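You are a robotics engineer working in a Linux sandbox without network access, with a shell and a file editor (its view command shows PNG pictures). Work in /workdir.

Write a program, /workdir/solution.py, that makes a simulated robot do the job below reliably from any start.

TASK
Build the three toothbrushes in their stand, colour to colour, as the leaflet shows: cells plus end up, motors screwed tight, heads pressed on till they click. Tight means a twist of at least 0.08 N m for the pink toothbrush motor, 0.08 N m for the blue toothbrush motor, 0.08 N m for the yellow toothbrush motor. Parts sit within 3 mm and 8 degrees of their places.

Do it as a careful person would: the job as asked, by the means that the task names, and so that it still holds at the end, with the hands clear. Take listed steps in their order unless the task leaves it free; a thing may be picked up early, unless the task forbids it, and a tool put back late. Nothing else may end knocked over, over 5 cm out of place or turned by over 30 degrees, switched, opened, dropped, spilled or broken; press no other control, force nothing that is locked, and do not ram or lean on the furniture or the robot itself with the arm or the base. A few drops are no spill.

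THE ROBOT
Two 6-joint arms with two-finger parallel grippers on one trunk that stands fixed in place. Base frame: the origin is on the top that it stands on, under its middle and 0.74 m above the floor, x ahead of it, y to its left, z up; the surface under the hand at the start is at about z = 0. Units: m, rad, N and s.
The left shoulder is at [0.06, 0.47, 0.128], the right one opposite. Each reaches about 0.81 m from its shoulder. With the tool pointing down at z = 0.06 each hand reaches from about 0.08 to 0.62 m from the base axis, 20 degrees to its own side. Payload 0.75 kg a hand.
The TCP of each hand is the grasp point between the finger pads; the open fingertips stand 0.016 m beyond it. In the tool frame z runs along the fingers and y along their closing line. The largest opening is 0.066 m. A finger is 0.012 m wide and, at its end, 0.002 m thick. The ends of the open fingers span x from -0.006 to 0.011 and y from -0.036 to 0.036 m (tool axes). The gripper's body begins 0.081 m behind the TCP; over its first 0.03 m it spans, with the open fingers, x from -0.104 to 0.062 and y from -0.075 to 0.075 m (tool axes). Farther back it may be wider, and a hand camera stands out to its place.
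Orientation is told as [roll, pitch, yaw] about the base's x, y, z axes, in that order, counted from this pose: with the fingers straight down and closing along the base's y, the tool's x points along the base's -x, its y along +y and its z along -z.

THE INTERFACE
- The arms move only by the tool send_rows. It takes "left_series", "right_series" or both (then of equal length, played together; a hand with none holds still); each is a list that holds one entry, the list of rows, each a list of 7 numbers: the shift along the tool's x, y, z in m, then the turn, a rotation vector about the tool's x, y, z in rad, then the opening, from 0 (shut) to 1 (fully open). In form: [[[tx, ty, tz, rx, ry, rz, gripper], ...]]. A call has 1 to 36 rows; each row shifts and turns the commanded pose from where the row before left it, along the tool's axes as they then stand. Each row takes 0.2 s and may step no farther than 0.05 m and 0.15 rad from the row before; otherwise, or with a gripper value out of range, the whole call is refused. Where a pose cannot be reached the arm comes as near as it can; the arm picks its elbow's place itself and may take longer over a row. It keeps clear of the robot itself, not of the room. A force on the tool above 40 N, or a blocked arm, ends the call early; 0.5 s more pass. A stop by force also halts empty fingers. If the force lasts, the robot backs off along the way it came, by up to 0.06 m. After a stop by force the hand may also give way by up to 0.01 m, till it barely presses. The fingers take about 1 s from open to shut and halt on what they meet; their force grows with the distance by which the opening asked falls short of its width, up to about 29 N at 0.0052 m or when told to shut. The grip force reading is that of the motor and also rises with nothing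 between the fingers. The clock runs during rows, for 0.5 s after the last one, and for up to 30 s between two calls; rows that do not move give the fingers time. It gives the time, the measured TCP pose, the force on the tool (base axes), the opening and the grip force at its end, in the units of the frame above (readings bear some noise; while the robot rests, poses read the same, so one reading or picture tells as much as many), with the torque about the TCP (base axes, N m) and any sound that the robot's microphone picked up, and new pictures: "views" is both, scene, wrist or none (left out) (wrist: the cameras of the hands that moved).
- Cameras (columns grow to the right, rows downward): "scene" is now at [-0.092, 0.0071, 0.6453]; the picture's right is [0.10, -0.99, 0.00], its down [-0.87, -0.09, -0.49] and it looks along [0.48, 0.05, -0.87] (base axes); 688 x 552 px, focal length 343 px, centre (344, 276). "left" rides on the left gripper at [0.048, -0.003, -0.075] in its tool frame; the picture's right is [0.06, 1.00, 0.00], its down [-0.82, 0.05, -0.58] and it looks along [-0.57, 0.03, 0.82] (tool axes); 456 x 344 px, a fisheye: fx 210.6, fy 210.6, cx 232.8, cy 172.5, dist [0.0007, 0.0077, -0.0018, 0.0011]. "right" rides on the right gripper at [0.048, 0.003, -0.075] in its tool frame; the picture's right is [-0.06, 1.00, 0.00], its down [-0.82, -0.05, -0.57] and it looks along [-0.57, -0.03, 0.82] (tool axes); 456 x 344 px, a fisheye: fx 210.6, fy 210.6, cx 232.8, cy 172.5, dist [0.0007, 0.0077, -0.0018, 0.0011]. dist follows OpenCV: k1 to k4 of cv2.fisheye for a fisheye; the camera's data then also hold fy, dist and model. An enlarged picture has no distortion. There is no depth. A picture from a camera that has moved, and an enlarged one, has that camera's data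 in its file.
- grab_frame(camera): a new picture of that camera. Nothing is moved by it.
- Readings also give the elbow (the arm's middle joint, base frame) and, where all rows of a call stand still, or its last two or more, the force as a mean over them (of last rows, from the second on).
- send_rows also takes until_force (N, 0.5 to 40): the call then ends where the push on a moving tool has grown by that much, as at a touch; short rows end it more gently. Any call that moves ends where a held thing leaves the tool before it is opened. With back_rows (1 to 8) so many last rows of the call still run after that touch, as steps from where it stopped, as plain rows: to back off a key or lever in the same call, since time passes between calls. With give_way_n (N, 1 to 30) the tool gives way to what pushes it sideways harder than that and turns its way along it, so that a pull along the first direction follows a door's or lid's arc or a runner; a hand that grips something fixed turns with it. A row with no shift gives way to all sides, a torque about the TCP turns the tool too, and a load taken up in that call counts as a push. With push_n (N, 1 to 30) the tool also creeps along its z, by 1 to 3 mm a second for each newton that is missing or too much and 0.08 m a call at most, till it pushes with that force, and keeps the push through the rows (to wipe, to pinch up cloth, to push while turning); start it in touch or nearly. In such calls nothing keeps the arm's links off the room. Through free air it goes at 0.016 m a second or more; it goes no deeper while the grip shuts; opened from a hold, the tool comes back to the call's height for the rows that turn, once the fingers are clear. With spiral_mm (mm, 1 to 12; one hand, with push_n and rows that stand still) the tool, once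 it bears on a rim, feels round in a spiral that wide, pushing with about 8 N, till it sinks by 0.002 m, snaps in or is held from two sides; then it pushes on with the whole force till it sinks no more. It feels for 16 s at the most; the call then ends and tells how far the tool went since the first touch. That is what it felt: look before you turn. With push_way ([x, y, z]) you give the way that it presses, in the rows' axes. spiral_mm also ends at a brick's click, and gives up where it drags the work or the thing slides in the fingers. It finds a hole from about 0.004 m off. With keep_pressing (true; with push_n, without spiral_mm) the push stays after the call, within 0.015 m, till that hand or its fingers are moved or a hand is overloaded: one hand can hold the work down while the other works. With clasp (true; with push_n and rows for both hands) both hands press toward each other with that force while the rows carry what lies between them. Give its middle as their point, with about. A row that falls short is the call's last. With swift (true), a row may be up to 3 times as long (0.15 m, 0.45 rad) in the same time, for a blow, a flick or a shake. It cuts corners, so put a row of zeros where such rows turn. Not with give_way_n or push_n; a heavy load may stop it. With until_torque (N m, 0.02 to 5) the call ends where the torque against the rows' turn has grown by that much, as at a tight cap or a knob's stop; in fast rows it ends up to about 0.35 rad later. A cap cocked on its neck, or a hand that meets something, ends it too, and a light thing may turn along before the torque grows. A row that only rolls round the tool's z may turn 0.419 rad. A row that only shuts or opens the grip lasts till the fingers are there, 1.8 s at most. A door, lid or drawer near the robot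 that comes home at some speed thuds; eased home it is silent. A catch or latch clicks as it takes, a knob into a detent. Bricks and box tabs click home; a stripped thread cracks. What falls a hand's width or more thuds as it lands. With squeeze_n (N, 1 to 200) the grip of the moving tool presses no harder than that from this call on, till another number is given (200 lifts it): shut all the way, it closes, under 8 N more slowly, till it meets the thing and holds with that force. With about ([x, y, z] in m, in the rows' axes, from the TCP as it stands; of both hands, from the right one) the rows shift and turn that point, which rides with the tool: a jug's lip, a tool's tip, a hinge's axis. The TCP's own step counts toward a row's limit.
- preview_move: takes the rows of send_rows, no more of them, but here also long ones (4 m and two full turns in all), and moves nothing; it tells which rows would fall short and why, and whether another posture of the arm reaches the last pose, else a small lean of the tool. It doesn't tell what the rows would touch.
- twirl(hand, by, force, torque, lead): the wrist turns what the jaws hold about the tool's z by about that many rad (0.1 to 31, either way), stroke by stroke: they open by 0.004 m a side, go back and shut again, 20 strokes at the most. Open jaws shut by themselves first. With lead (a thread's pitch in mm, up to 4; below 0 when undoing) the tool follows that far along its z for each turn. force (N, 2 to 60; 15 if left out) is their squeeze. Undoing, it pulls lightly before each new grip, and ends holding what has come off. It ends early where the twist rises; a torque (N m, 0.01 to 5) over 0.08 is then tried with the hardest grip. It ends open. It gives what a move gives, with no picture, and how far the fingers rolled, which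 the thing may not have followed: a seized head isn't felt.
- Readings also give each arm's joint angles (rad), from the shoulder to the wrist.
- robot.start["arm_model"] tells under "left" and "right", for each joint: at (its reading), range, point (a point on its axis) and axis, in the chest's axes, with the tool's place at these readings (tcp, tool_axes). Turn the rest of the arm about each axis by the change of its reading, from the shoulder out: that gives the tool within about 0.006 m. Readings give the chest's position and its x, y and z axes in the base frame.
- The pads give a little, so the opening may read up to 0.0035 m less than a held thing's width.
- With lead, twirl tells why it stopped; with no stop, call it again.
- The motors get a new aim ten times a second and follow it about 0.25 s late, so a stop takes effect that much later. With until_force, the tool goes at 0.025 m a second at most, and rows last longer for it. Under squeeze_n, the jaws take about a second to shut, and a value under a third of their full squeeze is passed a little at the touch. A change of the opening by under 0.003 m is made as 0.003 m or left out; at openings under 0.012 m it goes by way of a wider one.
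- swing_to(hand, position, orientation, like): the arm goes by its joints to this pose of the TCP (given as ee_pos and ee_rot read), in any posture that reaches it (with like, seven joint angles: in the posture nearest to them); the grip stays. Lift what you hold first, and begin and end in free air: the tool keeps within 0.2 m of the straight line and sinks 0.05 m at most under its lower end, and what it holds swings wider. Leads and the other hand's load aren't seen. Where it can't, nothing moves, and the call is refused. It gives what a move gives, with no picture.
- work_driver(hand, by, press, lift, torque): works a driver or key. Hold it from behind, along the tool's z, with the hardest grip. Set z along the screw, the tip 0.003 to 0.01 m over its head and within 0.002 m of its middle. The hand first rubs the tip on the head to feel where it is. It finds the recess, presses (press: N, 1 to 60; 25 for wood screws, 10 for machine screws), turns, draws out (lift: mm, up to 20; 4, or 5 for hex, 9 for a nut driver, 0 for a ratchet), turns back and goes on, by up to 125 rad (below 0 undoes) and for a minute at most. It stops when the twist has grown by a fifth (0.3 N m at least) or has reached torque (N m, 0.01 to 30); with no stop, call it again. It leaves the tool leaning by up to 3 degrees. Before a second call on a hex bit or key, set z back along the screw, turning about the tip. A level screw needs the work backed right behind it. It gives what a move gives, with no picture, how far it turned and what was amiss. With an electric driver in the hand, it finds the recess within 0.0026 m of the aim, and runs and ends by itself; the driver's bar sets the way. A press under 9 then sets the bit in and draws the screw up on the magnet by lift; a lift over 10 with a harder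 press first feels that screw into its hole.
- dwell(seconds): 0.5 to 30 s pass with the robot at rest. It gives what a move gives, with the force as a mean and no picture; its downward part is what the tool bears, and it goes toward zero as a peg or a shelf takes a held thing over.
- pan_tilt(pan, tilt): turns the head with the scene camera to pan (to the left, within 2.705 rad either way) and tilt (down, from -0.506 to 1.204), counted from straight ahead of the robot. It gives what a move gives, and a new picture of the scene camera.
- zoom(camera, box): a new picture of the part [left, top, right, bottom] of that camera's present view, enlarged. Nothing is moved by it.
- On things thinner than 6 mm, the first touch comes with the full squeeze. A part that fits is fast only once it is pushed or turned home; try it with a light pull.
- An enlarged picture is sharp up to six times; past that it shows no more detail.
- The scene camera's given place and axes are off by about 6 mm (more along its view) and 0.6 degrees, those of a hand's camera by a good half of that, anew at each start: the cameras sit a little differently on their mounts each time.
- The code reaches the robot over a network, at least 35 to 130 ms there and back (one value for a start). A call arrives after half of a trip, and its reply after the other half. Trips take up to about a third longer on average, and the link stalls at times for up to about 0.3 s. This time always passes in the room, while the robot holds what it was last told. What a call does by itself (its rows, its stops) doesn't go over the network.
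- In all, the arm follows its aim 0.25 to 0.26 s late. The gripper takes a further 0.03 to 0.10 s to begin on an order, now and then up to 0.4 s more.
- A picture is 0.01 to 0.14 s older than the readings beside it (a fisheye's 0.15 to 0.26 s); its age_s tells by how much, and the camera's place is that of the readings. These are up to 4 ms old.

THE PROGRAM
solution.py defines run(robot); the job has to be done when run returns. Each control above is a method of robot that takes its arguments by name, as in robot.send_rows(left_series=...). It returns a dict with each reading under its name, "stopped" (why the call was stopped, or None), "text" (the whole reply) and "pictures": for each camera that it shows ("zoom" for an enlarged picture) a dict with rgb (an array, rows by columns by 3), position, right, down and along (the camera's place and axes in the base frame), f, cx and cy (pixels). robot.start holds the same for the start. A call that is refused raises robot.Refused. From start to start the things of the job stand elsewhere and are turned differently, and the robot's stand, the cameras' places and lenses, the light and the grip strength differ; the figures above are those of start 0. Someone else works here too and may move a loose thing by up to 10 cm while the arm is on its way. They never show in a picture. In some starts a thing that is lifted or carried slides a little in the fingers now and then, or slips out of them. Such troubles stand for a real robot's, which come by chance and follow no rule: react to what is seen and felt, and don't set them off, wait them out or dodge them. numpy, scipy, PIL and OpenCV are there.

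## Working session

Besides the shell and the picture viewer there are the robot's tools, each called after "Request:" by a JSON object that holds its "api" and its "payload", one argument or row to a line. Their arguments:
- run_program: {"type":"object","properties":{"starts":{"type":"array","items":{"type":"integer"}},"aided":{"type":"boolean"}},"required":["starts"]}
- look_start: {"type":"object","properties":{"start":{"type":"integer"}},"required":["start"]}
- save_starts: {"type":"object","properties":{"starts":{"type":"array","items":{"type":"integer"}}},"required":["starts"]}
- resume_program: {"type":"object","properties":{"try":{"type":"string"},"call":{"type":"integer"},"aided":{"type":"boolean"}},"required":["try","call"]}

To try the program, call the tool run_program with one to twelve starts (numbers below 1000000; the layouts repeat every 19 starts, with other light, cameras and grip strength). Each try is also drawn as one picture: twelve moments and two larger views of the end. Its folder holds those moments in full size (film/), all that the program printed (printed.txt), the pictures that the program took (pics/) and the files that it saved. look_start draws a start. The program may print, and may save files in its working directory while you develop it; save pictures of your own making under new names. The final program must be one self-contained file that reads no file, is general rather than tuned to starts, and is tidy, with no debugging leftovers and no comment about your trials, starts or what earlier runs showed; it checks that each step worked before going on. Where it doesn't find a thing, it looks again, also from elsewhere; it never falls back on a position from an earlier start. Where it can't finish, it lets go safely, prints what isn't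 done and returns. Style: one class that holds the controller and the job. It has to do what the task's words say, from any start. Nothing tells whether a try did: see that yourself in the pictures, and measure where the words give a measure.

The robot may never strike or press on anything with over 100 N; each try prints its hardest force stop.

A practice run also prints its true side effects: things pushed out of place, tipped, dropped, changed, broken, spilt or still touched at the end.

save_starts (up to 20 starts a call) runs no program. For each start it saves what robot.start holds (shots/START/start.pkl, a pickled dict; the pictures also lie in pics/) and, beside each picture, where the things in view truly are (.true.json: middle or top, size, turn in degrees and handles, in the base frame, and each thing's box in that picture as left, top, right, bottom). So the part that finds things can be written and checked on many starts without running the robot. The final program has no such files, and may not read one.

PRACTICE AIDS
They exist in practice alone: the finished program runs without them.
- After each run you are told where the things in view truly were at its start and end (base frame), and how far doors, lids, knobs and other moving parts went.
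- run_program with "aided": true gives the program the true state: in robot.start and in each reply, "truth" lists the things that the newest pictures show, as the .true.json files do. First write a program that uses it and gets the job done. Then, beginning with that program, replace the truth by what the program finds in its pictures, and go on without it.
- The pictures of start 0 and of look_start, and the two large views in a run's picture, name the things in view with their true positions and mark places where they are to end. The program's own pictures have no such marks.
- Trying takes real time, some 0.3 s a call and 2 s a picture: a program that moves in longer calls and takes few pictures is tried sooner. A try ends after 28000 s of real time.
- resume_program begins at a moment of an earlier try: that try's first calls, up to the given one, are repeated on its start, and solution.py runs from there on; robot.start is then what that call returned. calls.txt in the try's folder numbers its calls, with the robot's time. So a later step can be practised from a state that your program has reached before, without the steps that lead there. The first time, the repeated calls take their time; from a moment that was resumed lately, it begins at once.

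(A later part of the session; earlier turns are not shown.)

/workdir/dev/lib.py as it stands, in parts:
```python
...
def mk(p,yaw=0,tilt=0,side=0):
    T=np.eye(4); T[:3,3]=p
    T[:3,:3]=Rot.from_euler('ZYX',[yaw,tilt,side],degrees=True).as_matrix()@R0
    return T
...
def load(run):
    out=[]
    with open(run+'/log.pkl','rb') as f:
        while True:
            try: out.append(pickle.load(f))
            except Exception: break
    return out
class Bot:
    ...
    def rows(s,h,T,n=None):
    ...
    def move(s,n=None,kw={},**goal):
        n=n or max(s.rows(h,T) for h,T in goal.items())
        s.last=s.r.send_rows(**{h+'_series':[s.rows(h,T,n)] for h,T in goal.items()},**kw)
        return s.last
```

```bash
cd /workdir; cat dev/lib.py dev/kin.py dev/cam.py dev/sheet.py
```

```text
import numpy as np, time, pickle
from scipy.spatial.transform import Rotation as Rot
np.set_printoptions(precision=4,suppress=True,linewidth=200)
R0=np.diag([-1.,1,-1])
def pose(r,h):
    T=np.eye(4); T[:3,3]=r[h+'_ee_pos']; T[:3,:3]=Rot.from_euler('xyz',r[h+'_ee_rot']).as_matrix()@R0
    return T
def mk(p,yaw=0,tilt=0,side=0):
    T=np.eye(4); T[:3,3]=p
    T[:3,:3]=Rot.from_euler('ZYX',[yaw,tilt,side],degrees=True).as_matrix()@R0
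    return T
class Logger:
    def __init__(s,robot):
        s._r=robot; s.start=robot.start; s.Refused=robot.Refused; s._f=open('log.pkl','wb'); s._n=0; s._t0=time.time(); s._p=0
        s._dump('start',{},robot.start)
    def _dump(s,name,kw,r):
        d={k:v for k,v in r.items() if k!='pictures'}
        d['pictures']={c:{k:v for k,v in p.items() if k!='rgb'} for c,p in r.get('pictures',{}).items()}
        if d['pictures']:
            d['pic']=s._p; s._p+=1
        pickle.dump((s._n,name,kw,d,time.time()-s._t0),s._f); s._f.flush()
    def __getattr__(s,name):
        f=getattr(s._r,name)
        def g(**kw):
            s._n+=1
            r=f(**kw); s._dump(name,kw,r); return r
        return g
def load(run):
    out=[]
    with open(run+'/log.pkl','rb') as f:
        while True:
            try: out.append(pickle.load(f))
            except Exception: break
    return out
class Bot:
    def __init__(s,robot):
        s.r=Logger(robot); s.last=robot.start
        s.cmd={h:pose(s.last,h) for h in('left','right')}; s.grip={'left':1,'right':1}
    def rows(s,h,T,n=None):
        A=s.cmd[h]; d=T[:3,3]-A[:3,3]; w=Rot.from_matrix(A[:3,:3].T@T[:3,:3]).as_rotvec()
        m=int(max(1,np.ceil(np.linalg.norm(d)/0.045),np.ceil(np.linalg.norm(w)/0.145)))
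        if n is None: return m
        out=[]
        for i in range(n):
            R=A[:3,:3]@Rot.from_rotvec(w*i/n).as_matrix()
            out.append([*map(float,R.T@d/n),*map(float,w/n),float(s.grip[h])])
        s.cmd[h]=T.copy()
        return out
    def move(s,n=None,kw={},**goal):
        n=n or max(s.rows(h,T) for h,T in goal.items())
        s.last=s.r.send_rows(**{h+'_series':[s.rows(h,T,n)] for h,T in goal.items()},**kw)
        return s.last
from vis import *
class Kin:
    def __init__(s,m,chest):
        J=[0,1,3,4,5,6]
        s.at=np.array(m['at'])[J]; s.lim=np.array(m['range'])[J]
        pt=np.array(m['point'])+chest
        s.shoulder=pt[1]; s.side=-np.sign(m['axis'][0][2])
        s.upper=np.linalg.norm(pt[3]-pt[1]); s.fore=np.linalg.norm(pt[5]-pt[3]); s.hand=np.linalg.norm(np.array(m['tcp'])+chest-pt[5])
        d=pt[3]-pt[1]; head=np.array([np.cos(s.at[0]),-s.side*np.sin(s.at[0]),0])
        s.lean=np.arctan2(d@head,d[2])-s.at[1]
    def fk(s,q):
        Rz=lambda a:rotation((0,0,a)); Ry=lambda a:rotation((0,a,0))
        A=Rz(-s.side*q[0]); e=s.shoulder+A@Ry(q[1]+s.lean)[:,2]*s.upper
        F=A@Ry(q[1]+q[2]); w=e+F[:,2]*s.fore
        P=F@Rz(-s.side*q[3]); H=P@Ry(q[4]); R=H@Rz(-s.side*q[5])
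        ax=np.array([[0,0,-s.side],A[:,1],A[:,1],-s.side*F[:,2],P[:,1],-s.side*H[:,2]]); pt=np.array([s.shoulder,s.shoulder,e,w,w,w])
        return frame(w+R[:,2]*s.hand,R),ax,pt
    def ik(s,T):
        w=T[:3,3]-T[:3,2]*s.hand-s.shoulder; q0=-s.side*np.arctan2(w[1],w[0]); d=np.linalg.norm(w)
        a=np.arctan2(np.hypot(w[0],w[1]),w[2]); c=lambda x,y,z:np.arccos(np.clip((x*x+y*y-z*z)/(2*x*y),-1,1))
        q1=a-c(s.upper,d,s.fore)-s.lean; q2=a+c(s.fore,d,s.upper)-q1
        M=(rotation((0,0,-s.side*q0))@rotation((0,q1+q2,0))).T@T[:3,:3]
        return np.array([q0,q1,q2,-s.side*np.arctan2(M[1,2],M[0,2]),np.arccos(M[2,2]),-s.side*np.arctan2(M[2,1],-M[2,0])])
import json, cv2, numpy as np
def loadpic(path):
    p=json.load(open(path[:-4]+'.json')); p['rgb']=cv2.imread(path)[...,::-1].copy()
    for k in('position','right','down','along','dist'):
        if k in p: p[k]=np.array(p[k],float)
    return p
def campose(p):
    R=np.stack([p['right'],p['down'],p['along']],1); u,_,v=np.linalg.svd(R)
    T=np.eye(4); T[:3,:3]=u@v; T[:3,3]=p['position']; return T
def proj(p,T,X):
    c=(np.asarray(X,float)-T[:3,3])@T[:3,:3]
    if p.get('model')=='fisheye':
        r=np.hypot(c[...,0],c[...,1])+1e-12; th=np.arctan2(r,c[...,2]); k=p['dist']; t2=th*th
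        s=th*(1+t2*(k[0]+t2*(k[1]+t2*(k[2]+t2*k[3]))))/r
    else: s=1/np.maximum(c[...,2],1e-6)
    return np.stack([p['f']*s*c[...,0]+p['cx'],p['f']*s*c[...,1]+p['cy']],-1)
def ortho(p,T,z,x0,x1,y0,y1,res=0.0002):
    xs=np.arange(x1,x0,-res); ys=np.arange(y1,y0,-res)
    X=np.stack([*np.meshgrid(xs,ys,indexing='ij'),np.full((len(xs),len(ys)),z)],-1)
    uv=proj(p,T,X).astype(np.float32)
    return cv2.remap(p['rgb'],uv[...,0],uv[...,1],cv2.INTER_CUBIC)
import cv2,sys,numpy as np,os
def sheet(files,out,cols=4,w=456,h=344):
    ims=[]
    for f in files:
        im=cv2.imread(f) if isinstance(f,str) else f
        s=min(w/im.shape[1],h/im.shape[0])
        im=cv2.resize(im,None,fx=s,fy=s,interpolation=cv2.INTER_AREA if s<1 else cv2.INTER_CUBIC)
        c=np.zeros((h,w,3),np.uint8); c[:im.shape[0],:im.shape[1]]=im[:h,:w]
        if isinstance(f,str): cv2.putText(c,os.path.basename(f)[:-4],(3,14),0,0.5,(0,255,255),1)
        ims.append(c)
    while len(ims)%cols: ims.append(np.zeros((h,w,3),np.uint8))
    cv2.imwrite(out,np.vstack([np.hstack(ims[i:i+cols]) for i in range(0,len(ims),cols)]))
if __name__=='__main__':
    sheet(sys.argv[5:],sys.argv[1],int(sys.argv[2]),int(sys.argv[3]),int(sys.argv[4]))
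```

```bash
cd /workdir; cat dev/vis.py dev/t2.py dev/t3.py
```

```text
import cv2
import numpy as np
from scipy.spatial import ConvexHull
from scipy.spatial.transform import Rotation

PINK, BLUE, YELLOW, PURPLE, WHITE, BLACK, GREEN, WOOD = range(8)
OTHER = -1


def frame(position=(0, 0, 0), rotation=None):
    T = np.eye(4)
    T[:3, 3] = position
    if rotation is not None:
        T[:3, :3] = rotation
    return T


def rotation(vector):
    return cv2.Rodrigues(np.asarray(vector, float))[0]


def rotation_vector(R):
    return Rotation.from_matrix(R).as_rotvec()


def inverse(T):
    return frame(-T[:3, :3].T @ T[:3, 3], T[:3, :3].T)


def apply(T, points):
    return np.asarray(points, float) @ T[:3, :3].T + T[:3, 3]


def unit(v):
    v = np.asarray(v, float)
    return v / np.maximum(np.linalg.norm(v, axis=-1, keepdims=True), 1e-12)


def nudged(T, step):
    """T shifted by step[:3] and turned about its own origin by step[3:], both in the outer axes."""
    return frame(T[:3, 3] + step[:3], rotation(step[3:]) @ T[:3, :3])


def offset(T, reference):
    """The step that takes reference to T."""
    return np.r_[T[:3, 3] - reference[:3, 3], rotation_vector(T[:3, :3] @ reference[:3, :3].T)]


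def ramp(x, zero, one):
    return np.clip((x - zero) / (one - zero), 0, 1)


def colour_shares(rgb):
    h, s, v = cv2.split(cv2.cvtColor(rgb, cv2.COLOR_RGB2HSV))
    h = np.where(h < 12, h + 360, h)

    def hue(a, b, c, d):
        return np.minimum(ramp(h, a, b), ramp(h, d, c))
    lit = ramp(v, 0.10, 0.18)
    return np.dstack([
        hue(298, 315, 352, 365) * ramp(s, 0.15, 0.28) * lit,
        hue(188, 198, 224, 236) * ramp(s, 0.25, 0.42) * lit,
        hue(41, 47, 66, 80) * ramp(s, 0.42, 0.62) * lit,
        hue(232, 244, 285, 300) * ramp(s, 0.22, 0.38) * lit,
        ramp(s, 0.27, 0.15) * ramp(v, 0.26, 0.38),
        ramp(v, 0.33, 0.22) * ramp(s * v, 0.11, 0.06),
        hue(85, 110, 178, 192) * ramp(s, 0.10, 0.2) * ramp(v, 0.06, 0.12),
        hue(12, 22, 42, 48) * ramp(s, 0.18, 0.3) * lit]).astype(np.float32)


class Solid:
    def __init__(self, points, colour):
        points = np.asarray(points, float)
        hull = ConvexHull(points)
        self.colour = colour
        self.points = points[hull.vertices]
        self.centre = (self.points.max(0) + self.points.min(0)) / 2
        self.radius = np.linalg.norm(self.points - self.centre, axis=1).max()
        self.planes, face = np.unique(hull.equations.round(6), axis=0, return_inverse=True)
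        face = face.ravel()
        edges = [(*np.delete(hull.simplices[i], k), face[i], face[j])
                 for i, row in enumerate(hull.neighbors) for k, j in enumerate(row) if i < j and face[i] != face[j]]
        edges = np.array(edges)
        self.ends = points[edges[:, :2]]
        self.faces = edges[:, 2:]

    def outline(self, eye):
        front = self.planes[:, :3] @ eye + self.planes[:, 3] > 0
        return self.ends[front[self.faces[:, 0]] != front[self.faces[:, 1]]]

    def hides(self, eye, points, slack=0.0006):
        rays = points - eye
        length = np.linalg.norm(rays, axis=1)
        hidden = np.zeros(len(points), bool)
        near = np.linalg.norm(np.cross(rays, self.centre - eye), axis=1) < self.radius * length
        if near.any():
            start = self.planes[:, :3] @ eye + self.planes[:, 3] + slack / 2
            slope = rays[near] @ self.planes[:, :3].T
            with np.errstate(divide='ignore', invalid='ignore'):
                t = -start / slope
            enter = np.where(slope < 0, t, 0).max(1)
            leave = np.where(slope >= 0, t, np.inf).min(1)
            hidden[near] = (enter < leave) & (enter < 1 - slack / length[near])
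        return hidden


def lathe(profile, colour, at=(0, 0), sides=20):
    a = np.arange(sides) * 2 * np.pi / sides
    return Solid([(at[0] + r * np.cos(t), at[1] + r * np.sin(t), z) for r, z in profile for t in a], colour)


def block(x, y, z, colour, bevel=0.0):
    corners = np.array([(a, b, c) for a in x for b in y for c in z])
    if not bevel:
        return Solid(corners, colour)
    inward = np.sign(corners.mean(0) - corners) * bevel
    return Solid(np.vstack([corners + inward * (1 - e) for e in np.eye(3)]), colour)


class Mark:
    def __init__(self, corners, facing, colour, beyond=OTHER):
        corners = np.asarray(corners, float)
        self.ends = np.stack([corners, np.roll(corners, -1, 0)], 1)
        self.centre = corners.mean(0)
        self.facing = np.array(facing, float)
        self.colour, self.beyond = colour, beyond

    def outline(self, eye):
        return self.ends if unit(eye - self.centre) @ self.facing > 0.2 else self.ends[:0]


def patch(x, y, z, colour, beyond=OTHER):
    return Mark([(x[0], y[0], z), (x[1], y[0], z), (x[1], y[1], z), (x[0], y[1], z)], (0, 0, 1), colour, beyond)


class View:
    def __init__(self, picture, gains):
        self.f, self.centre = picture['f'], np.array([picture['cx'], picture['cy']]) + View.SHIFT
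        self.dist = picture['dist'] if picture.get('model') == 'fisheye' else None
        u, _, v = np.linalg.svd(np.column_stack([picture['right'], picture['down'], picture['along']]))
        self.told = frame(picture['position'], u @ v)
        self.pose = self.told
        self.rgb = cv2.GaussianBlur(picture['rgb'].astype(np.float32) * np.float32(gains / 255), (0, 0), 0.6)
        self.shares = colour_shares(self.rgb)
        self.size = np.array(self.rgb.shape[1::-1])
    SHIFT = -0.5

    def pixels(self, local):
        x, y, z = local[..., 0], local[..., 1], local[..., 2]
        if self.dist is None:
            scale = 1 / np.maximum(z, 1e-4)
        else:
            r = np.hypot(x, y) + 1e-12
            angle = np.minimum(np.arctan2(r, z), 1.45)
            a2, k = angle ** 2, self.dist
            scale = angle * (1 + a2 * (k[0] + a2 * (k[1] + a2 * (k[2] + a2 * k[3])))) / r
        return self.f * scale[..., None] * local[..., :2] + self.centre

    def project(self, points):
        return self.pixels(apply(inverse(self.pose), points))

    def covers(self, pixels, margin=3):
        inside = np.all((pixels > margin) & (pixels < self.size - 1 - margin), axis=-1)
        if self.dist is not None:
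            inside &= np.linalg.norm(pixels - self.centre, axis=-1) < 1.08 * self.f
        return inside

    def outline(self, shapes, to_camera, covers=(), spacing=5):
        """Visible points on the shapes' outlines."""
        eye = inverse(to_camera)[:3, 3]
        rows = []
        for number, shape in enumerate(shapes):
            ends = shape.outline(eye)
            if not len(ends):
                continue
            along = ends[:, 1] - ends[:, 0]
            span = np.linalg.norm(np.cross(unit(ends[:, 0] - eye), unit(ends[:, 1] - eye)), axis=1)
            total = np.r_[0, np.cumsum(span * self.f / spacing)]
            at = np.arange(0.5, total[-1], max(1, total[-1] / 160))
            edge = np.searchsorted(total, at) - 1
            points = ends[edge, 0] + along[edge] * ((at - total[edge]) / np.diff(total)[edge])[:, None]
            outward = unit(np.cross(points - eye, along[edge]))
            outward *= np.sign(np.sum(outward * (points - shape.centre), axis=1))[:, None]
            tags = np.tile([shape.colour, getattr(shape, 'beyond', OTHER), number], (len(points), 1))
            rows.append(np.hstack([points, outward, tags]))
        rows = np.vstack(rows + [np.zeros((0, 9))])
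        rows = rows[self.covers(self.pixels(apply(to_camera, rows[:, :3])))]
        for solids, cover_to_camera in covers:
            T = inverse(cover_to_camera)
            points = apply(T @ to_camera, rows[:, :3])
            hidden = np.zeros(len(rows), bool)
            for solid in solids:
                hidden |= solid.hides(T[:3, 3], points)
            rows = rows[~hidden]
        return rows

    def edges(self, rows, to_camera, reach):
        """Searches across each outline point for its edge; gives the pixels, their normals and a quality."""
        local = apply(to_camera, rows[:, :3])
        outward = rows[:, 3:6] @ to_camera[:3, :3].T
        at = self.pixels(local)
        tangent = unit(self.pixels(local + 1e-5 * np.cross(unit(local), outward)) - at)
        normal = tangent[:, ::-1] * [1, -1]
        normal *= np.sign(np.sum(normal * (self.pixels(local + 1e-5 * outward) - at), axis=1))[:, None]
        pad = 3
        steps = np.arange(-reach - pad, reach + pad + 1)
        grid = (at[:, None] + steps[:, None] * normal[:, None]).astype(np.float32)
        side = tangent[:, None].astype(np.float32)
        rgb = sum(cv2.remap(self.rgb, grid + k * side, None, cv2.INTER_LINEAR, borderMode=cv2.BORDER_REPLICATE)
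                  for k in (-1, 0, 1)) / 3
        shares = colour_shares(rgb)
        index = np.arange(len(rows))
        colour, beyond = rows[:, 6].astype(int), rows[:, 7].astype(int)
        own = shares[index, :, colour]
        far = np.where((beyond >= 0)[:, None], shares[index, :, beyond], 1 - own)
        n = 2 * reach + 1
        slope = np.linalg.norm(rgb[:, 2:] - rgb[:, :-2], axis=2)
        peak = slope[:, pad - 1:pad - 1 + n]
        before, after = slope[:, pad - 2:pad - 2 + n], slope[:, pad:pad + n]
        inner = np.maximum(own[:, :n], own[:, 1:n + 1])
        outer = np.maximum(far[:, 2 * pad:], far[:, 2 * pad - 1:-1])
        quality = inner * outer * ramp(peak, 0.02, 0.12) * (peak >= before) * (peak >= after)
        quality *= self.covers(grid[:, pad:pad + n], 2)
        best = np.argmax(quality * (0.3 + peak) * np.exp(-0.5 * (steps[pad:-pad] / reach) ** 2), axis=1)
        a, b, c = before[index, best], peak[index, best], after[index, best]
        shift = best - reach + np.clip(0.5 * (a - c) / np.minimum(a - 2 * b + c, -1e-6), -0.5, 0.5)
        return at + shift[:, None] * normal, normal, quality[index, best]


def fit(sights, start, prior, weight, reaches=(12, 6, 3, 2), spacing=5):
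    """sights: (view, shapes, place, covers); place(pose) gives the shapes' frame in the camera's."""
    pose = start
    for reach in reaches:
        found = []
        total = 0
        for view, shapes, place, covers in sights:
            rows = view.outline(shapes, place(pose), covers(pose), spacing)
            total += len(rows)
            if len(rows):
                pixels, normal, quality = view.edges(rows, place(pose), reach)
                good = quality > 0.2
                found.append((view, place, rows[good], pixels[good], normal[good], quality[good]))

        def errors(T):
            return np.concatenate([np.sum((v.pixels(apply(p(T), r[:, :3])) - x) * n, axis=1) for v, p, r, x, n, _ in found] + [[]])
        quality = np.concatenate([f[5] for f in found] + [[]])
        for scale in (reach * 0.6, reach * 0.3, max(reach * 0.15, 0.5)):
            e = errors(pose)
            J = np.column_stack([(errors(nudged(pose, 1e-5 * d)) - e) / 1e-5 for d in np.eye(6)])
            w = quality / (1 + (e / scale) ** 2) ** 2 / max(scale, 1.0) ** 2
            H = J.T @ (J * w[:, None])
            pose = nudged(pose, -np.linalg.solve(H + weight, J.T @ (w * e) + weight @ offset(pose, prior)))
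    e = errors(pose)
    return pose, dict(H=H, e=e, found=found, total=total, hits=int(np.sum(np.abs(e) < 1)))


def board_model(g):
    sol = [block((-0.03, 0.03), (-0.094, 0.094), (0.014, 0.05), WHITE, g['bevel'])]
    for y in (0.135, 0.191, 0.247):
        sol.append(block((0.06 - g['nx'], 0.06 + g['nx']), (y - g['ny'], y + g['ny']), (0.014, g['nz']), BLACK))
        sol.append(lathe([(g['cr'], 0.014), (g['cr'], g['cz'])], BLACK, (-0.03, y)))
        sol.append(lathe([(g['pr'], 0.014), (g['pr'], g['pz'])], BLACK, (0.06, -y)))
    marks = [patch((-g['mx'], g['mx']), (-g['my'], g['my']), g['mz'], GREEN, WOOD)]
    for c, y in zip((PINK, BLUE, YELLOW), (0.062, 0, -0.062)):
        marks.append(patch((g['l0'], g['l1']), (y - g['lw'], y + g['lw']), 0.05, c, WHITE))
        marks.append(Mark([(-0.03, y - g['fw'], g['f0']), (-0.03, y + g['fw'], g['f0']), (-0.03, y + g['fw'], g['f1']), (-0.03, y - g['fw'], g['f1'])], (-1, 0, 0), c, WHITE))
    for s in sol:
        s.beyond = GREEN
    return sol, marks


G = dict(bevel=0.0006, nx=0.0155, ny=0.017, nz=0.024, cr=0.0105, cz=0.034, pr=0.0085, pz=0.024, mx=0.093, my=0.2775, mz=0.014,
         l0=-0.0265, l1=-0.0155, lw=0.013, fw=0.018, f0=0.023, f1=0.045)


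def white_gains(rgb):
    hsv = cv2.cvtColor(rgb, cv2.COLOR_RGB2HSV)
    pale = rgb[(hsv[..., 1] < 55) & (hsv[..., 2] > 130) & (hsv[..., 2] < 245)]
    white = np.median(pale, axis=0) if len(pale) > 200 else np.ones(3)
    return white.mean() / white


def draw(view, info, scale=2, rows=None):
    im = cv2.resize((np.clip(view.rgb, 0, 1) * 255).astype(np.uint8)[..., ::-1], None, fx=scale, fy=scale, interpolation=cv2.INTER_CUBIC).copy()
    k = 0
    for v, p, r, x, n, q in info['found']:
        e = info['e'][k:k + len(r)]; k += len(r)
        if v is not view: continue
        for xi, ni, ei in zip(x, n, e):
            c = (0, 255, 0) if abs(ei) < 0.5 else (0, 255, 255) if abs(ei) < 1 else (0, 0, 255)
            cv2.circle(im, tuple(((xi + ni * ei + 0.5) * scale).astype(int)), 1, c, -1)
    return im
import sys; sys.path.insert(0,'/workdir/dev')
from vis import *
from cam import loadpic
from lib import load,pose
import glob,time,pickle,json
np.set_printoptions(precision=2,suppress=True,linewidth=200)
def pics(run):
    """log entries paired with their picture files"""
    L=load(run); fs=sorted(glob.glob(run+'/pics/*.png')); nums=sorted({f.split('/')[-1][:3] for f in fs if '_' in f})
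    E=[e for e in L if e[3]['pictures']]
    assert len(E)==len(nums),(len(E),len(nums))
    return L,[(e,{c:f'{run}/pics/{n}_{c}.png' for c in e[3]['pictures']}) for e,n in zip(E,nums)]
if __name__=='__main__':
  sol,marks=board_model(G)
  out={}
  for run in sorted(glob.glob('runs/007_*')):
    L,P=pics(run)
    hd=[t for t in L[0][3]['truth'] if 'pink bristled' in t['name']][0]['centre']
    B=frame((hd[0]+0.002,hd[1]+0.191,0))
    for h in ('left','right'):
        gains=white_gains(loadpic(P[0][1][h])['rgb']); rec=[]
        for e,f in P[1:]:
            if h not in f: continue
            v=View(loadpic(f[h]),gains)
            place=lambda T:inverse(T)@B
            T,info=fit([(v,sol+marks,place,lambda T:[(sol[:1],place(T))])],v.told,v.told,np.diag([1/0.02**2]*3+[1/0.1**2]*3),(24,16,10,6,3,2,2))
            rd=[x for x in L[:e[0]+1] if 'left_ee_pos' in x[3]][-1]
            rec.append(dict(n=e[0],f=f[h],T=T,told=v.told,H=info['H'],hits=info['hits'],r=rd[3],name=e[1],B=B,gains=gains))
            if e[3].get('stopped'): print(run,e[3]['stopped'],e[3][h+'_joint angles'],e[3][h+'_elbow'],e[3][h+'_ee_pos'])
        out[run,h]=(L[0][3]['arm_model'][h],rec)
        if run.endswith('t0'):
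            for r in rec[:9]:
                d=offset(r['T'],r['told']); print(h,r['name'],d[:3]*1000,np.degrees(d[3:]),r['hits'],r['told'][:3,3]*1000)
  pickle.dump(out,open('v/poses.pkl','wb'))
import sys; sys.path.insert(0,'/workdir/dev')
from vis import *
import pickle
np.set_printoptions(precision=2,suppress=True,linewidth=220)
D=pickle.load(open('v/poses.pkl','rb'))
J6=[0,1,3,4,5,6]
def chain(m,q):
    T=np.eye(4); ax=[];pt=[]
    for j in J6:
        a=unit(m['axis'][j]); p=np.array(m['point'][j])+[0,0,0.128]
        ax.append(T[:3,:3]@a); pt.append(apply(T,p))
        R=rotation(a*(q[j]-m['at'][j])); T=T@frame(p-R@p,R)
    u,_,v=np.linalg.svd(np.array(m['tool_axes']).T)
    return np.array(ax),np.array(pt),T@frame(np.array(m['tcp'])+[0,0,0.128],u@v)
def feats(m,r,h,fam):
    q=r['r'][h+'_joint angles']; ax,pt,E=chain(m,q); c=r['told'][:3,3]
    Jc=np.hstack([np.cross(ax,c-pt),ax]).T
    com=[(pt[1]+pt[2])/2,(pt[2]+pt[4])/2,pt[4]+0.1*E[:3,2]]; ms=[0.8,0.75,0.9]; own=[1,3,4]
    tau=np.array([sum(ax[j]@np.cross(cc-pt[j],[0,0,-9.8*mm]) for cc,mm,o in zip(com,ms,own) if o>=j or (j==3 and o>=3)) for j in range(6)])
    R=r['told'][:3,:3]; Z=np.zeros((3,3))
    cols=[Jc,np.vstack([R,Z]),np.vstack([Z,R])]; sd=[0.05]*6+[0.004]*3+[0.005]*3
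    if 'sag' in fam: cols.append((Jc*tau)[:,1:5]); sd+=[0.02]*4
    if 'gain' in fam: cols.append(Jc*(np.array(q)[J6]-[1,0,1.5,0,1.5,0.5])); sd+=[0.02]*6
    if 'sign' in fam: cols.append((Jc*np.tanh(tau/0.05))[:,3:5]); sd+=[0.02]*2
    if 'base' in fam: cols.append(np.vstack([np.eye(3),Z])); sd+=[0.004]*3; cols.append(np.hstack([np.cross(np.eye(3),c-pt[0]),np.eye(3)]).T[:,:2]); sd+=[0.01]*2
    if 'sin' in fam:
        qq=np.array(q)[J6]; cols+= [Jc*np.sin(qq),Jc*np.cos(qq)]; sd+=[0.02]*12
    return np.hstack(cols),np.array(sd),tau
if __name__=='__main__':
  W=np.array([1/0.0004]*3+[1/0.002]*3)
  for fam in (['off'],['sag'],['sag','gain'],['sag','sign'],['sag','base'],['sag','sin'],['sag','gain','sign','base','sin']):
    res=[];X=[]
    for (run,h),(m,rec) in D.items():
        rec=[r for r in rec[8:-7] if r['hits']>90]
        F=[feats(m,r,h,fam) for r in rec]; y=np.array([offset(r['T'],r['told']) for r in rec]); A=np.array([f[0] for f in F]); sd=F[0][1]
        def sol(idx):
            a=(A[idx]*W[:,None]).reshape(-1,len(sd)); b=(y[idx]*W).ravel()
            return np.linalg.solve(a.T@a+np.diag(1/sd**2),a.T@b)
        for i in range(len(rec)): res.append(y[i]-A[i]@sol(np.arange(len(rec))!=i))
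        X.append(sol(np.arange(len(rec))))
    res=np.array(res); print(fam,'LOO rms mm',np.sqrt((res[:,:3]**2).mean(0))*1000,'deg',np.degrees(np.sqrt((res[:,3:]**2).mean(0))),'med',np.median(abs(res),0)*1480)
    if fam in(['sag'],['sag','sign']): print((np.array(X)*1000).round(0))
```

View /workdir/start0/pics/000_scene.png

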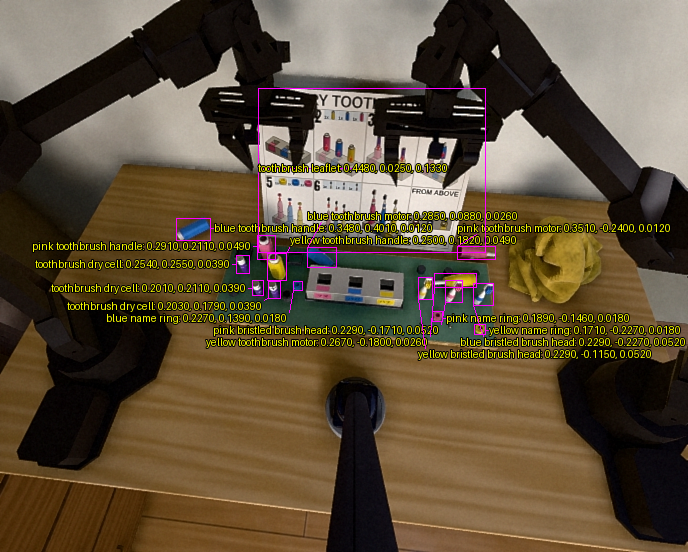

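View /workdir/runs/007_start12/film.png

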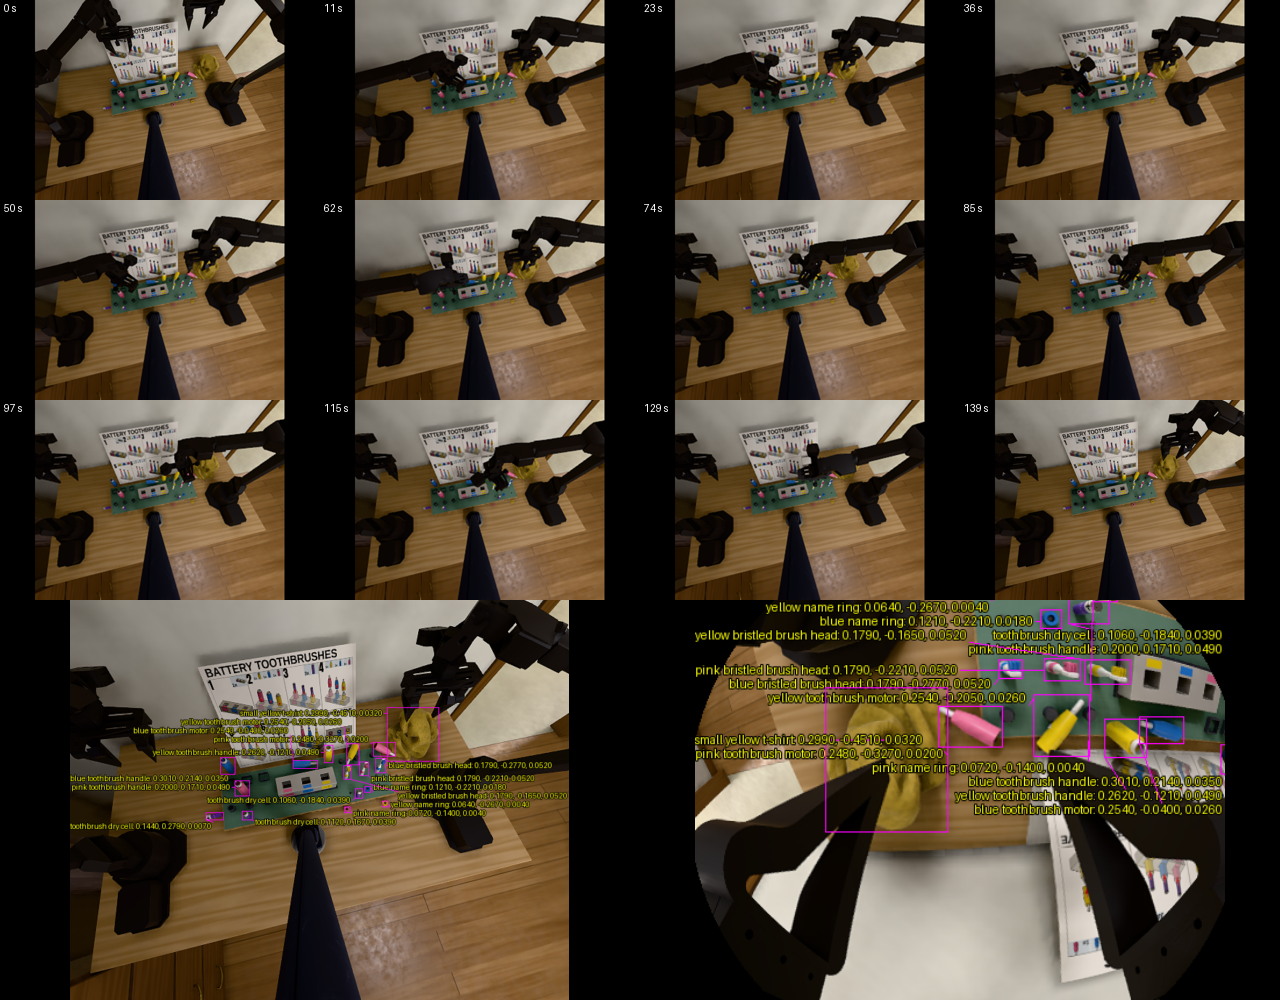

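```bash
cd /workdir; cat dev/t6.py; cat shots/0/pics/000_scene.true.json | head -c 3500; cat runs/007_start12/printed.txt | head -20
```

```text
import sys; sys.path.insert(0,'/workdir/dev')
from vis import *
from cam import loadpic
from t2 import pics
from lib import pose
from sheet import sheet
import glob,pickle
from scipy.optimize import least_squares
np.set_printoptions(precision=2,suppress=True,linewidth=220)
# finger: straight edges given by corner points, y counted from half the opening
def finger(g,half,side):
    P=np.array([[g[0],g[1],0.016],[g[0],g[2],0.016],[-0.006,g[1],0.016],[-0.006,g[2],0.016],
                [g[3],g[4],-0.014],[g[3],g[5],-0.014],[g[6],g[4],-0.014],[g[6],g[5],-0.014]])
    P[:,1]=side*(P[:,1]+half); return P
def model(g,half):
    out=[]
    for s in (1,-1):
        f=Solid(finger(g,half,s),BLACK); keep=f.ends[:,:,2].max(1)>0; f.ends=f.ends[keep]; f.faces=f.faces[keep]; out.append(f)
    return out
g=np.array([0.006,0,0.002,0.014,0.0005,0.012,-0.006])
S=[]
for run in sorted(glob.glob('runs/007_*')):
    L,P=pics(run)
    for h in ('left','right'):
        gains=white_gains(loadpic(P[0][1][h])['rgb']); vs=[]
        for e,f in P:
            if e[1]=='zoom' and e[2]['camera']==h and len(vs)<3:
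                r=L[e[0]-1][3]; v=View(loadpic(f['zoom']),gains); vs.append((v,r[h+'_opening']/2))
        r=L[0][3]; X0=inverse(pose(r,h))@View(loadpic(P[0][1][h]),gains).told
        S.append([run,h,vs,X0,X0.copy()])
print(S[0][3]*1000,S[1][3]*1000,[o*2 for v,o in S[0][2]])
for it,reach in enumerate((20,12,6,4,3)):
    F=[]
    for s in S:
        run,h,vs,X0,X=s
        X,info=fit([(v,model(g,o),inverse,lambda T:[]) for v,o in vs],X,X0,np.diag([1/0.004**2]*3+[1/0.0005**2]*3),(30,20) if it==0 else (reach,),4); s[4]=X
        F.append(info)
    def res(x,flat=True):
        out=[]
        for i,(s,info) in enumerate(zip(S,F)):
            X=nudged(s[4],np.r_[x[7+3*i:10+3*i],0,0,0])
            for (v,_,rows,px,n,q),(_,o) in zip(info['found'],s[2]):
                for k,sd in enumerate((1,-1)):
                    m=rows[:,8]==k; P0=finger(g,o,sd); P1=finger(g+x[:7],o,sd); p=rows[m,:3]
                    if 'W' not in info: info['W']={}
                    if (id(v),k) not in info['W']:
                        w=(0.016-p[:,2])/0.03; lo=P0[[2,0]][None]*(1-w[:,None,None])+P0[[6,4]][None]*w[:,None,None]
                        a=(p[:,0]-lo[:,0,0])/(lo[:,1,0]-lo[:,0,0]); yi=P0[0,1]*(1-w)+P0[4,1]*w; yo=P0[1,1]*(1-w)+P0[5,1]*w; b=(p[:,1]-yi)/(yo-yi)
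                        info['W'][id(v),k]=np.stack([wz*wx*wy for wz in(1-w,w) for wx in(a,1-a) for wy in(1-b,b)],1)
                    out.append(np.sum((v.pixels(apply(inverse(X),info['W'][id(v),k]@P1))-px[m])*n[m],1))
            out.append((X[:3,3]-s[3][:3,3])/0.003)
        return np.concatenate(out)
    r=least_squares(res,np.zeros(7+3*len(S)),loss='cauchy',f_scale=max(1,reach/4),x_scale=1e-3); g=g+r.x[:7]
    for i,s in enumerate(S): s[4]=nudged(s[4],np.r_[r.x[7+3*i:10+3*i],0,0,0])
    print(g*1000,1.48*np.median(abs(r.fun)))
for s in S: print(s[0],s[1],(s[4][:3,3]-s[3][:3,3])*1000,(s[4][:3,3]-s[3][:3,3])@s[3][:3,:3]*1000)
sheet([draw(v,F[0]) for v,o in S[0][2]],'v/a.png',3,600,600)
{"time_s": 0.0, "things": [{"name": "pink toothbrush handle", "centre": [0.291, 0.211, 0.049], "size": [0.026, 0.023, 0.07], "yaw": -90.0, "tilt": 0, "foot_top_z": [0.014, 0.084], "box": [257, 235, 275, 259]}, {"name": "toothbrush dry cell", "centre": [0.203, 0.179, 0.039], "size": [0.014, 0.014, 0.05], "yaw": 28.0, "tilt": 0, "foot_top_z": [0.014, 0.064], "box": [268, 281, 280, 298]}, {"name": "pink name ring", "centre": [0.189, -0.146, 0.018], "size": [0.018, 0.018, 0.008], "yaw": -47.0, "tilt": 0, "foot_top_z": [0.014, 0.022], "box": [432, 311, 442, 321]}, {"name": "blue toothbrush handle", "centre": [0.348, 0.401, 0.012], "size": [0.026, 0.023, 0.07], "yaw": -138.0, "tilt": 90, "foot_top_z": [-0.001, 0.024], "box": [176, 218, 210, 240]}, {"name": "toothbrush dry cell", "centre": [0.201, 0.211, 0.039], "size": [0.014, 0.014, 0.05], "yaw": -90.0, "tilt": 0, "foot_top_z": [0.014, 0.064], "box": [252, 280, 263, 295]}, {"name": "blue name ring", "centre": [0.227, 0.139, 0.018], "size": [0.018, 0.018, 0.008], "yaw": 57.0, "tilt": 0, "foot_top_z": [0.014, 0.022], "box": [293, 281, 302, 290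]}, {"name": "yellow toothbrush handle", "centre": [0.25, 0.182, 0.049], "size": [0.026, 0.023, 0.07], "yaw": -102.0, "tilt": 0, "foot_top_z": [0.014, 0.084], "box": [267, 253, 286, 280]}, {"name": "toothbrush dry cell", "centre": [0.254, 0.255, 0.039], "size": [0.014, 0.014, 0.05], "yaw": 134.0, "tilt": 0, "foot_top_z": [0.014, 0.064], "box": [236, 255, 249, 273]}, {"name": "yellow name ring", "centre": [0.171, -0.227, 0.018], "size": [0.018, 0.018, 0.008], "yaw": -90.0, "tilt": 0, "foot_top_z": [0.014, 0.022], "box": [474, 324, 485, 334]}, {"name": "pink toothbrush motor", "centre": [0.351, -0.24, 0.012], "size": [0.025, 0.025, 0.082], "yaw": 32.0, "tilt": 99, "foot_top_z": [-0.01, 0.033], "box": [457, 246, 495, 259]}, {"name": "pink bristled brush head", "centre": [0.229, -0.171, 0.052], "size": [0.014, 0.018, 0.075], "yaw": -90.0, "tilt": 0, "foot_top_z": [0.014, 0.089], "box": [445, 280, 462, 302]}, {"name": "blue toothbrush motor", "centre": [0.285, 0.088, 0.026], "size": [0.025, 0.025, 0.082], "yaw": 148.0, "tilt": 90, "foot_top_z": [0.011, 0.041], "box": [307, 247, 336, 267]}, {"name": "blue bristled brush head", "centre": [0.229, -0.227, 0.052], "size": [0.014, 0.018, 0.075], "yaw": -90.0, "tilt": 0, "foot_top_z": [0.014, 0.089], "box": [473, 283, 493, 305]}, {"name": "yellow toothbrush motor", "centre": [0.267, -0.18, 0.026], "size": [0.025, 0.025, 0.082], "yaw": -168.0, "tilt": 90, "foot_top_z": [0.011, 0.041], "box": [434, 273, 476, 287]}, {"name": "yellow bristled brush head", "centre": [0.229, -0.115, 0.052], "size": [0.014, 0.018, 0.075], "yaw": -90.0, "tilt": 0, "foot_top_z": [0.014, 0.089], "box": [418, 277, 432, 299]}, {"name": "toothbrush leaflet", "centre": [0.448, 0.025, 0.133], "size": [0.42, 0.193, 0.265], "yaw": -90.0, "tilt": 0, "foot_top_z": [0.0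, 0.265], "box": [258, 88, 485, 252]}]}left stopped in row 7 (left hand): the arm was blocked (upper arm on something outside); the commanded pose is now the measured one
T1 339.9295356273651 138.6
```

```bash
cd /workdir; cat > dev/truth.py <<'E'
import json,glob,numpy as np
def truth(s):
    out={};
    for f in glob.glob(f'/workdir/shots/{s}/pics/*.true.json'):
        for t in json.load(open(f))['things']: out[(t['name'],tuple(t['centre']))]=t
    return sorted(out.values(),key=lambda t:(t['name'].split()[-1],t['name']))
if __name__=='__main__':
  for s in range(19):
    T=truth(s); hd=[t for t in T if 'pink bristled' in t['name']]
    if not hd: print(s,'?'); continue
    o=np.array(hd[0]['centre'])+[0.002,0.191,-0.052]
    print(s,o[:2].round(3),' '.join(f"{t['name'][0]}{t['name'].split()[-1][0].upper()}({(t['centre'][0]-o[0])*1000:.0f},{(t['centre'][1]-o[1])*1000:.0f},{t['centre'][2]*1000:.0f}"+(f";{t['yaw']:.0f}/{t['tilt']})" if t['tilt'] else ')') for t in T if t['name'].split()[-1] in('handle','motor','cell','ring')))
E
python3 dev/truth.py
```

```text
0 [0.231 0.02 ] tC(-28,159,39) tC(-30,191,39) tC(23,235,39) bH(117,381,12;-138/90) pH(60,191,49) yH(19,162,49) bM(54,68,26;148/90) pM(120,-260,12;32/99) yM(36,-200,26;-168/90) bR(-4,119,18) pR(-42,-166,18) yR(-60,-247,18)
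1 [0.181 0.07 ] tC(-125,36,7;-89/90) tC(-8,198,39) tC(-18,310,7;1/90) bH(146,245,35) pH(60,191,49) yH(59,78,49) bM(70,-93,27;-151/90) pM(80,-292,21;-137/77) yM(84,-42,27;-144/90) bR(-48,-224,18) pR(-89,-78,18) yR(105,-238,4)
2 [ 0.181 -0.03 ] tC(-67,-26,39) tC(-91,195,39) tC(-79,288,25) bH(125,286,35) pH(14,186,49) yH(63,-42,49) bM(73,-111,27;150/90) pM(97,-251,27;49/90) yM(60,-191,55) bR(38,-232,18) pR(-65,99,18) yR(56,-306,4;118/180)
3 [0.231 0.02 ] tC(-81,-57,39) tC(8,202,39) tC(-54,279,39) bH(147,269,35) pH(74,92,49) yH(58,35,49) bM(76,-27,27;84/90) pM(-49,-211,27;-130/90) yM(85,-162,27;-133/90) bR(6,-286,8;4/90) pR(-94,-168,18) yR(-68,-266,18)
4 [ 0.181 -0.03 ] tC(-78,60,39) tC(37,257,39) tC(-83,292,25) bH(124,283,35) pH(60,191,49) yH(75,-1,49) bM(60,-135,55) pM(-143,-242,12;38/99) yM(74,-209,27;-149/90) bR(-89,-191,18) pR(-90,-52,18) yR(-38,-215,18)
5 [ 0.181 -0.03 ] tC(-92,-84,39) tC(5,196,39) tC(-67,261,39) bH(160,258,35) pH(62,85,49) yH(60,135,49) bM(32,-139,26;172/90) pM(-85,-185,27;-159/90) yM(60,-191,55) bR(-105,-240,4) pR(-123,-93,4) yR(-64,-227,18)
6 [ 0.181 -0.03 ] tC(-54,36,39) tC(-104,199,25) tC(-13,278,39) bH(117,243,35) pH(22,207,49) yH(27,124,49) bM(49,-36,27;167/90) pM(60,-247,55) yM(33,-188,26;147/90) bR(-108,-194,4) pR(-109,16,8;-98/90) yR(-115,-246,4;146/180)
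7 [0.181 0.02 ] tC(-92,118,39) tC(-7,220,39) tC(-108,242,25) bH(117,324,35) pH(60,191,49) yH(60,135,49) bM(73,-75,27;145/90) pM(48,-273,26;165/99) yM(58,-164,27;-111/90) bR(-56,-260,18) pR(-82,-157,18) yR(112,-258,4;-25/180)
8 [ 0.181 -0.03 ] tC(-121,-128,7;-84/90) tC(6,166,39) tC(-51,292,25) bH(131,252,35) pH(15,212,49) yH(64,4,49) bM(60,-135,55) pM(70,-307,12;-96/99) yM(60,-191,55) bR(-9,-278,18) pR(-146,-172,4) yR(-107,-237,8;-90/90)
9 [0.181 0.02 ] tC(-63,146,39) tC(-102,203,25) tC(-100,292,25) bH(144,268,12;78/90) pH(19,138,49) yH(64,2,49) bM(70,-99,27;-171/90) pM(88,-239,25;124/98) yM(60,-191,55) bR(62,-291,4) pR(-150,-168,4) yR(-91,-226,18)
10 [ 0.181 -0.03 ] tC(-57,158,39) tC(-30,191,39) tC(-8,233,39) bH(128,273,35) pH(60,191,49) yH(60,40,49) bM(57,-25,27;-128/90) pM(-163,-220,12;18/99) yM(66,-97,27;-153/90) bR(-3,-294,4) pR(-126,140,4) yR(-88,-270,18)
11 [ 0.181 -0.03 ] tC(-124,-12,7;-83/90) tC(-30,191,39) tC(-1,258,39) bH(66,335,12;-1/90) pH(66,56,49) yH(22,200,49) bM(83,-23,27;-89/90) pM(60,-247,55) yM(60,-191,55) bR(122,-268,4;-71/180) pR(-160,-168,4) yR(-25,-289,4)
12 [ 0.181 -0.03 ] tC(-75,-154,39) tC(-69,197,39) tC(-37,309,7;0/90) bH(120,244,35) pH(19,201,49) yH(81,-91,49) bM(73,-10,26;171/90) pM(67,-297,20;-115/111) yM(73,-175,26;-127/90) bR(-60,-191,18) pR(-109,-110,4) yR(-117,-237,4;-151/180)
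13 [0.231 0.02 ] tC(-54,113,39) tC(-23,209,39) tC(-122,236,7;87/90) bH(134,298,35) pH(82,87,49) yH(13,178,49) bM(34,-179,26;-179/90) pM(76,-275,26;76/90) yM(82,-83,26;-144/90) bR(-38,-211,18) pR(-83,11,18) yR(-3,-292,4)
14 [ 0.181 -0.03 ] tC(-83,92,39) tC(3,170,39) tC(-84,203,39) bH(83,365,12;162/90) pH(67,18,49) yH(81,163,49) bM(60,-135,55) pM(150,-282,12;168/99) yM(82,-183,27;-102/90) bR(-12,-294,4) pR(-69,127,18) yR(-91,-239,18)
15 [0.281 0.07 ] tC(-60,12,39) tC(-94,206,39) tC(-109,257,25) bH(158,294,12;87/90) pH(60,191,49) yH(75,-30,49) bM(60,-135,55) pM(74,-262,26;157/90) yM(60,-191,55) bR(-36,-196,18) pR(-55,139,18) yR(-94,-273,18)
16 [ 0.181 -0.03 ] tC(-81,3,39) tC(-42,218,39) tC(-93,238,39) bH(72,325,35) pH(63,55,49) yH(31,133,49) bM(68,-83,26;4/90) pM(178,-236,13;-177/90) yM(60,-191,55) bR(-60,-191,18) pR(-65,123,18) yR(-38,-255,18)
17 [ 0.181 -0.03 ] tC(-58,34,39) tC(-2,161,39) tC(-44,216,39) bH(109,289,35) pH(65,87,49) yH(23,216,49) bM(60,-43,27;146/90) pM(90,-300,11;-118/98) yM(64,-113,26;-108/90) bR(-84,-206,18) pR(-157,-154,4) yR(109,-266,8;-83/90)
18 [ 0.181 -0.03 ] tC(-59,109,39) tC(-93,235,39) tC(-103,281,25) bH(89,261,49) pH(65,54,49) yH(27,177,49) bM(74,-59,27;-131/90) pM(62,-298,15;-126/85) yM(60,-191,55) bR(61,-227,18) pR(-134,-94,4) yR(-108,-185,4)
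```

```bash
cd /workdir; cat > solution.py <<'E'
import sys; sys.path.insert(0,'/workdir/dev')
from lib import *
def run(robot):
    b=Bot(robot); t0=time.time()
    hd=[t for t in robot.start['truth'] if 'pink bristled' in t['name']][0]['centre']
    x0,y0=hd[0]+0.002,hd[1]+0.191
    def go(h,T,still=3,views='wrist'):
        n=b.rows(h,T); rows=b.rows(h,T,n)+[[0,0,0,0,0,0,b.grip[h]]]*still
        r=b.last=b.r.send_rows(**{h+'_series':[rows]},**({'views':views} if views else {}))
        if r['stopped']: print(h,r['stopped'])
        return r
    def look(h,P,az,el,dist=0.15,zooms=(3,)):
        # camera looks along azimuth az, el below horizontal, at P
        T=mk([0,0,0],az,el-55); d=T[:3,:3]@np.array([-0.57,0,0.82])
        up=T[:3,:3]@np.array([0.82,0,0.57]); d=np.cos(0.3)*d+np.sin(0.3)*up
        T[:3,3]=np.array(P)-d*dist-T[:3,:3]@[0.048,0,-0.075]
        go(h,T,3)
        b.r.zoom(camera=h,box=[160,40,305,185])
    b.move(left=mk([x0-0.02,0.3,0.25]),right=mk([x0-0.02,-0.25,0.25]))
    if x0<0.2:
        for pan,tilt in((1.0,0.5),(1.7,0.5),(2.5,0.5),(-1.2,0.5),(-2.2,0.5)): b.r.pan_tilt(pan=pan,tilt=tilt)
        r=b.r.preview_move(left_series=[[[0,0,0.01,0,0,0,1]]]); print(r['text']); print([k for k in r])
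        r=b.r.preview_move(left_series=[[[-1,0,0.01,0,0,0,1]]]); print(r['text'])
        b.r.pan_tilt(pan=0,tilt=0.35)
        for yaw,g in((0,1),(90,1),(180,0.3),(0,0.3)):
            b.grip['right']=g
            T=mk([0.25,-0.07,0.27],yaw); go('right',T,5,None)
            b.r.zoom(camera='scene',box=[220,200,560,472])
        for i in range(3):
            T=mk([0.25,-0.07+0.01*i,0.27],0); t=b.last['t']
            r=b.r.swing_to(hand='right',position=T[:3,3].tolist(),orientation=[0,0,0]); print(r['t']-t,r['right_ee_pos'],r['right_ee_rot']); b.last=r
        print(r['text'])
    else:
        for az,el in((0,35),(50,40),(90,45),(0,75)):
            look('right',[x0+0.03,y0-0.16,0.06],az,el,0.19)
        look('right',[x0,y0-0.19,0.06],20,35,0.16)
        look('right',[x0-0.04,y0-0.2,0.02],30,50,0.14)
        look('right',[x0,y0-0.06,0.05],60,72,0.15)
        b.move(right=mk([x0-0.02,-0.25,0.25]))
        for az,el in((0,35),(-50,45),(-90,75)):
            look('left',[x0+0.06,y0+0.191,0.06],az,el,0.16)
        look('left',[x0-0.06,y0+0.19,0.04],-30,40,0.16)
        t=[t for t in robot.start['truth'] if t['name']=='blue toothbrush handle'][0]['centre']
        for az,el in((-90,40),(-45,40),(0,45),(60,45)):
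            look('left',t,az,el,0.16)
E
```

```text
(no output)
```

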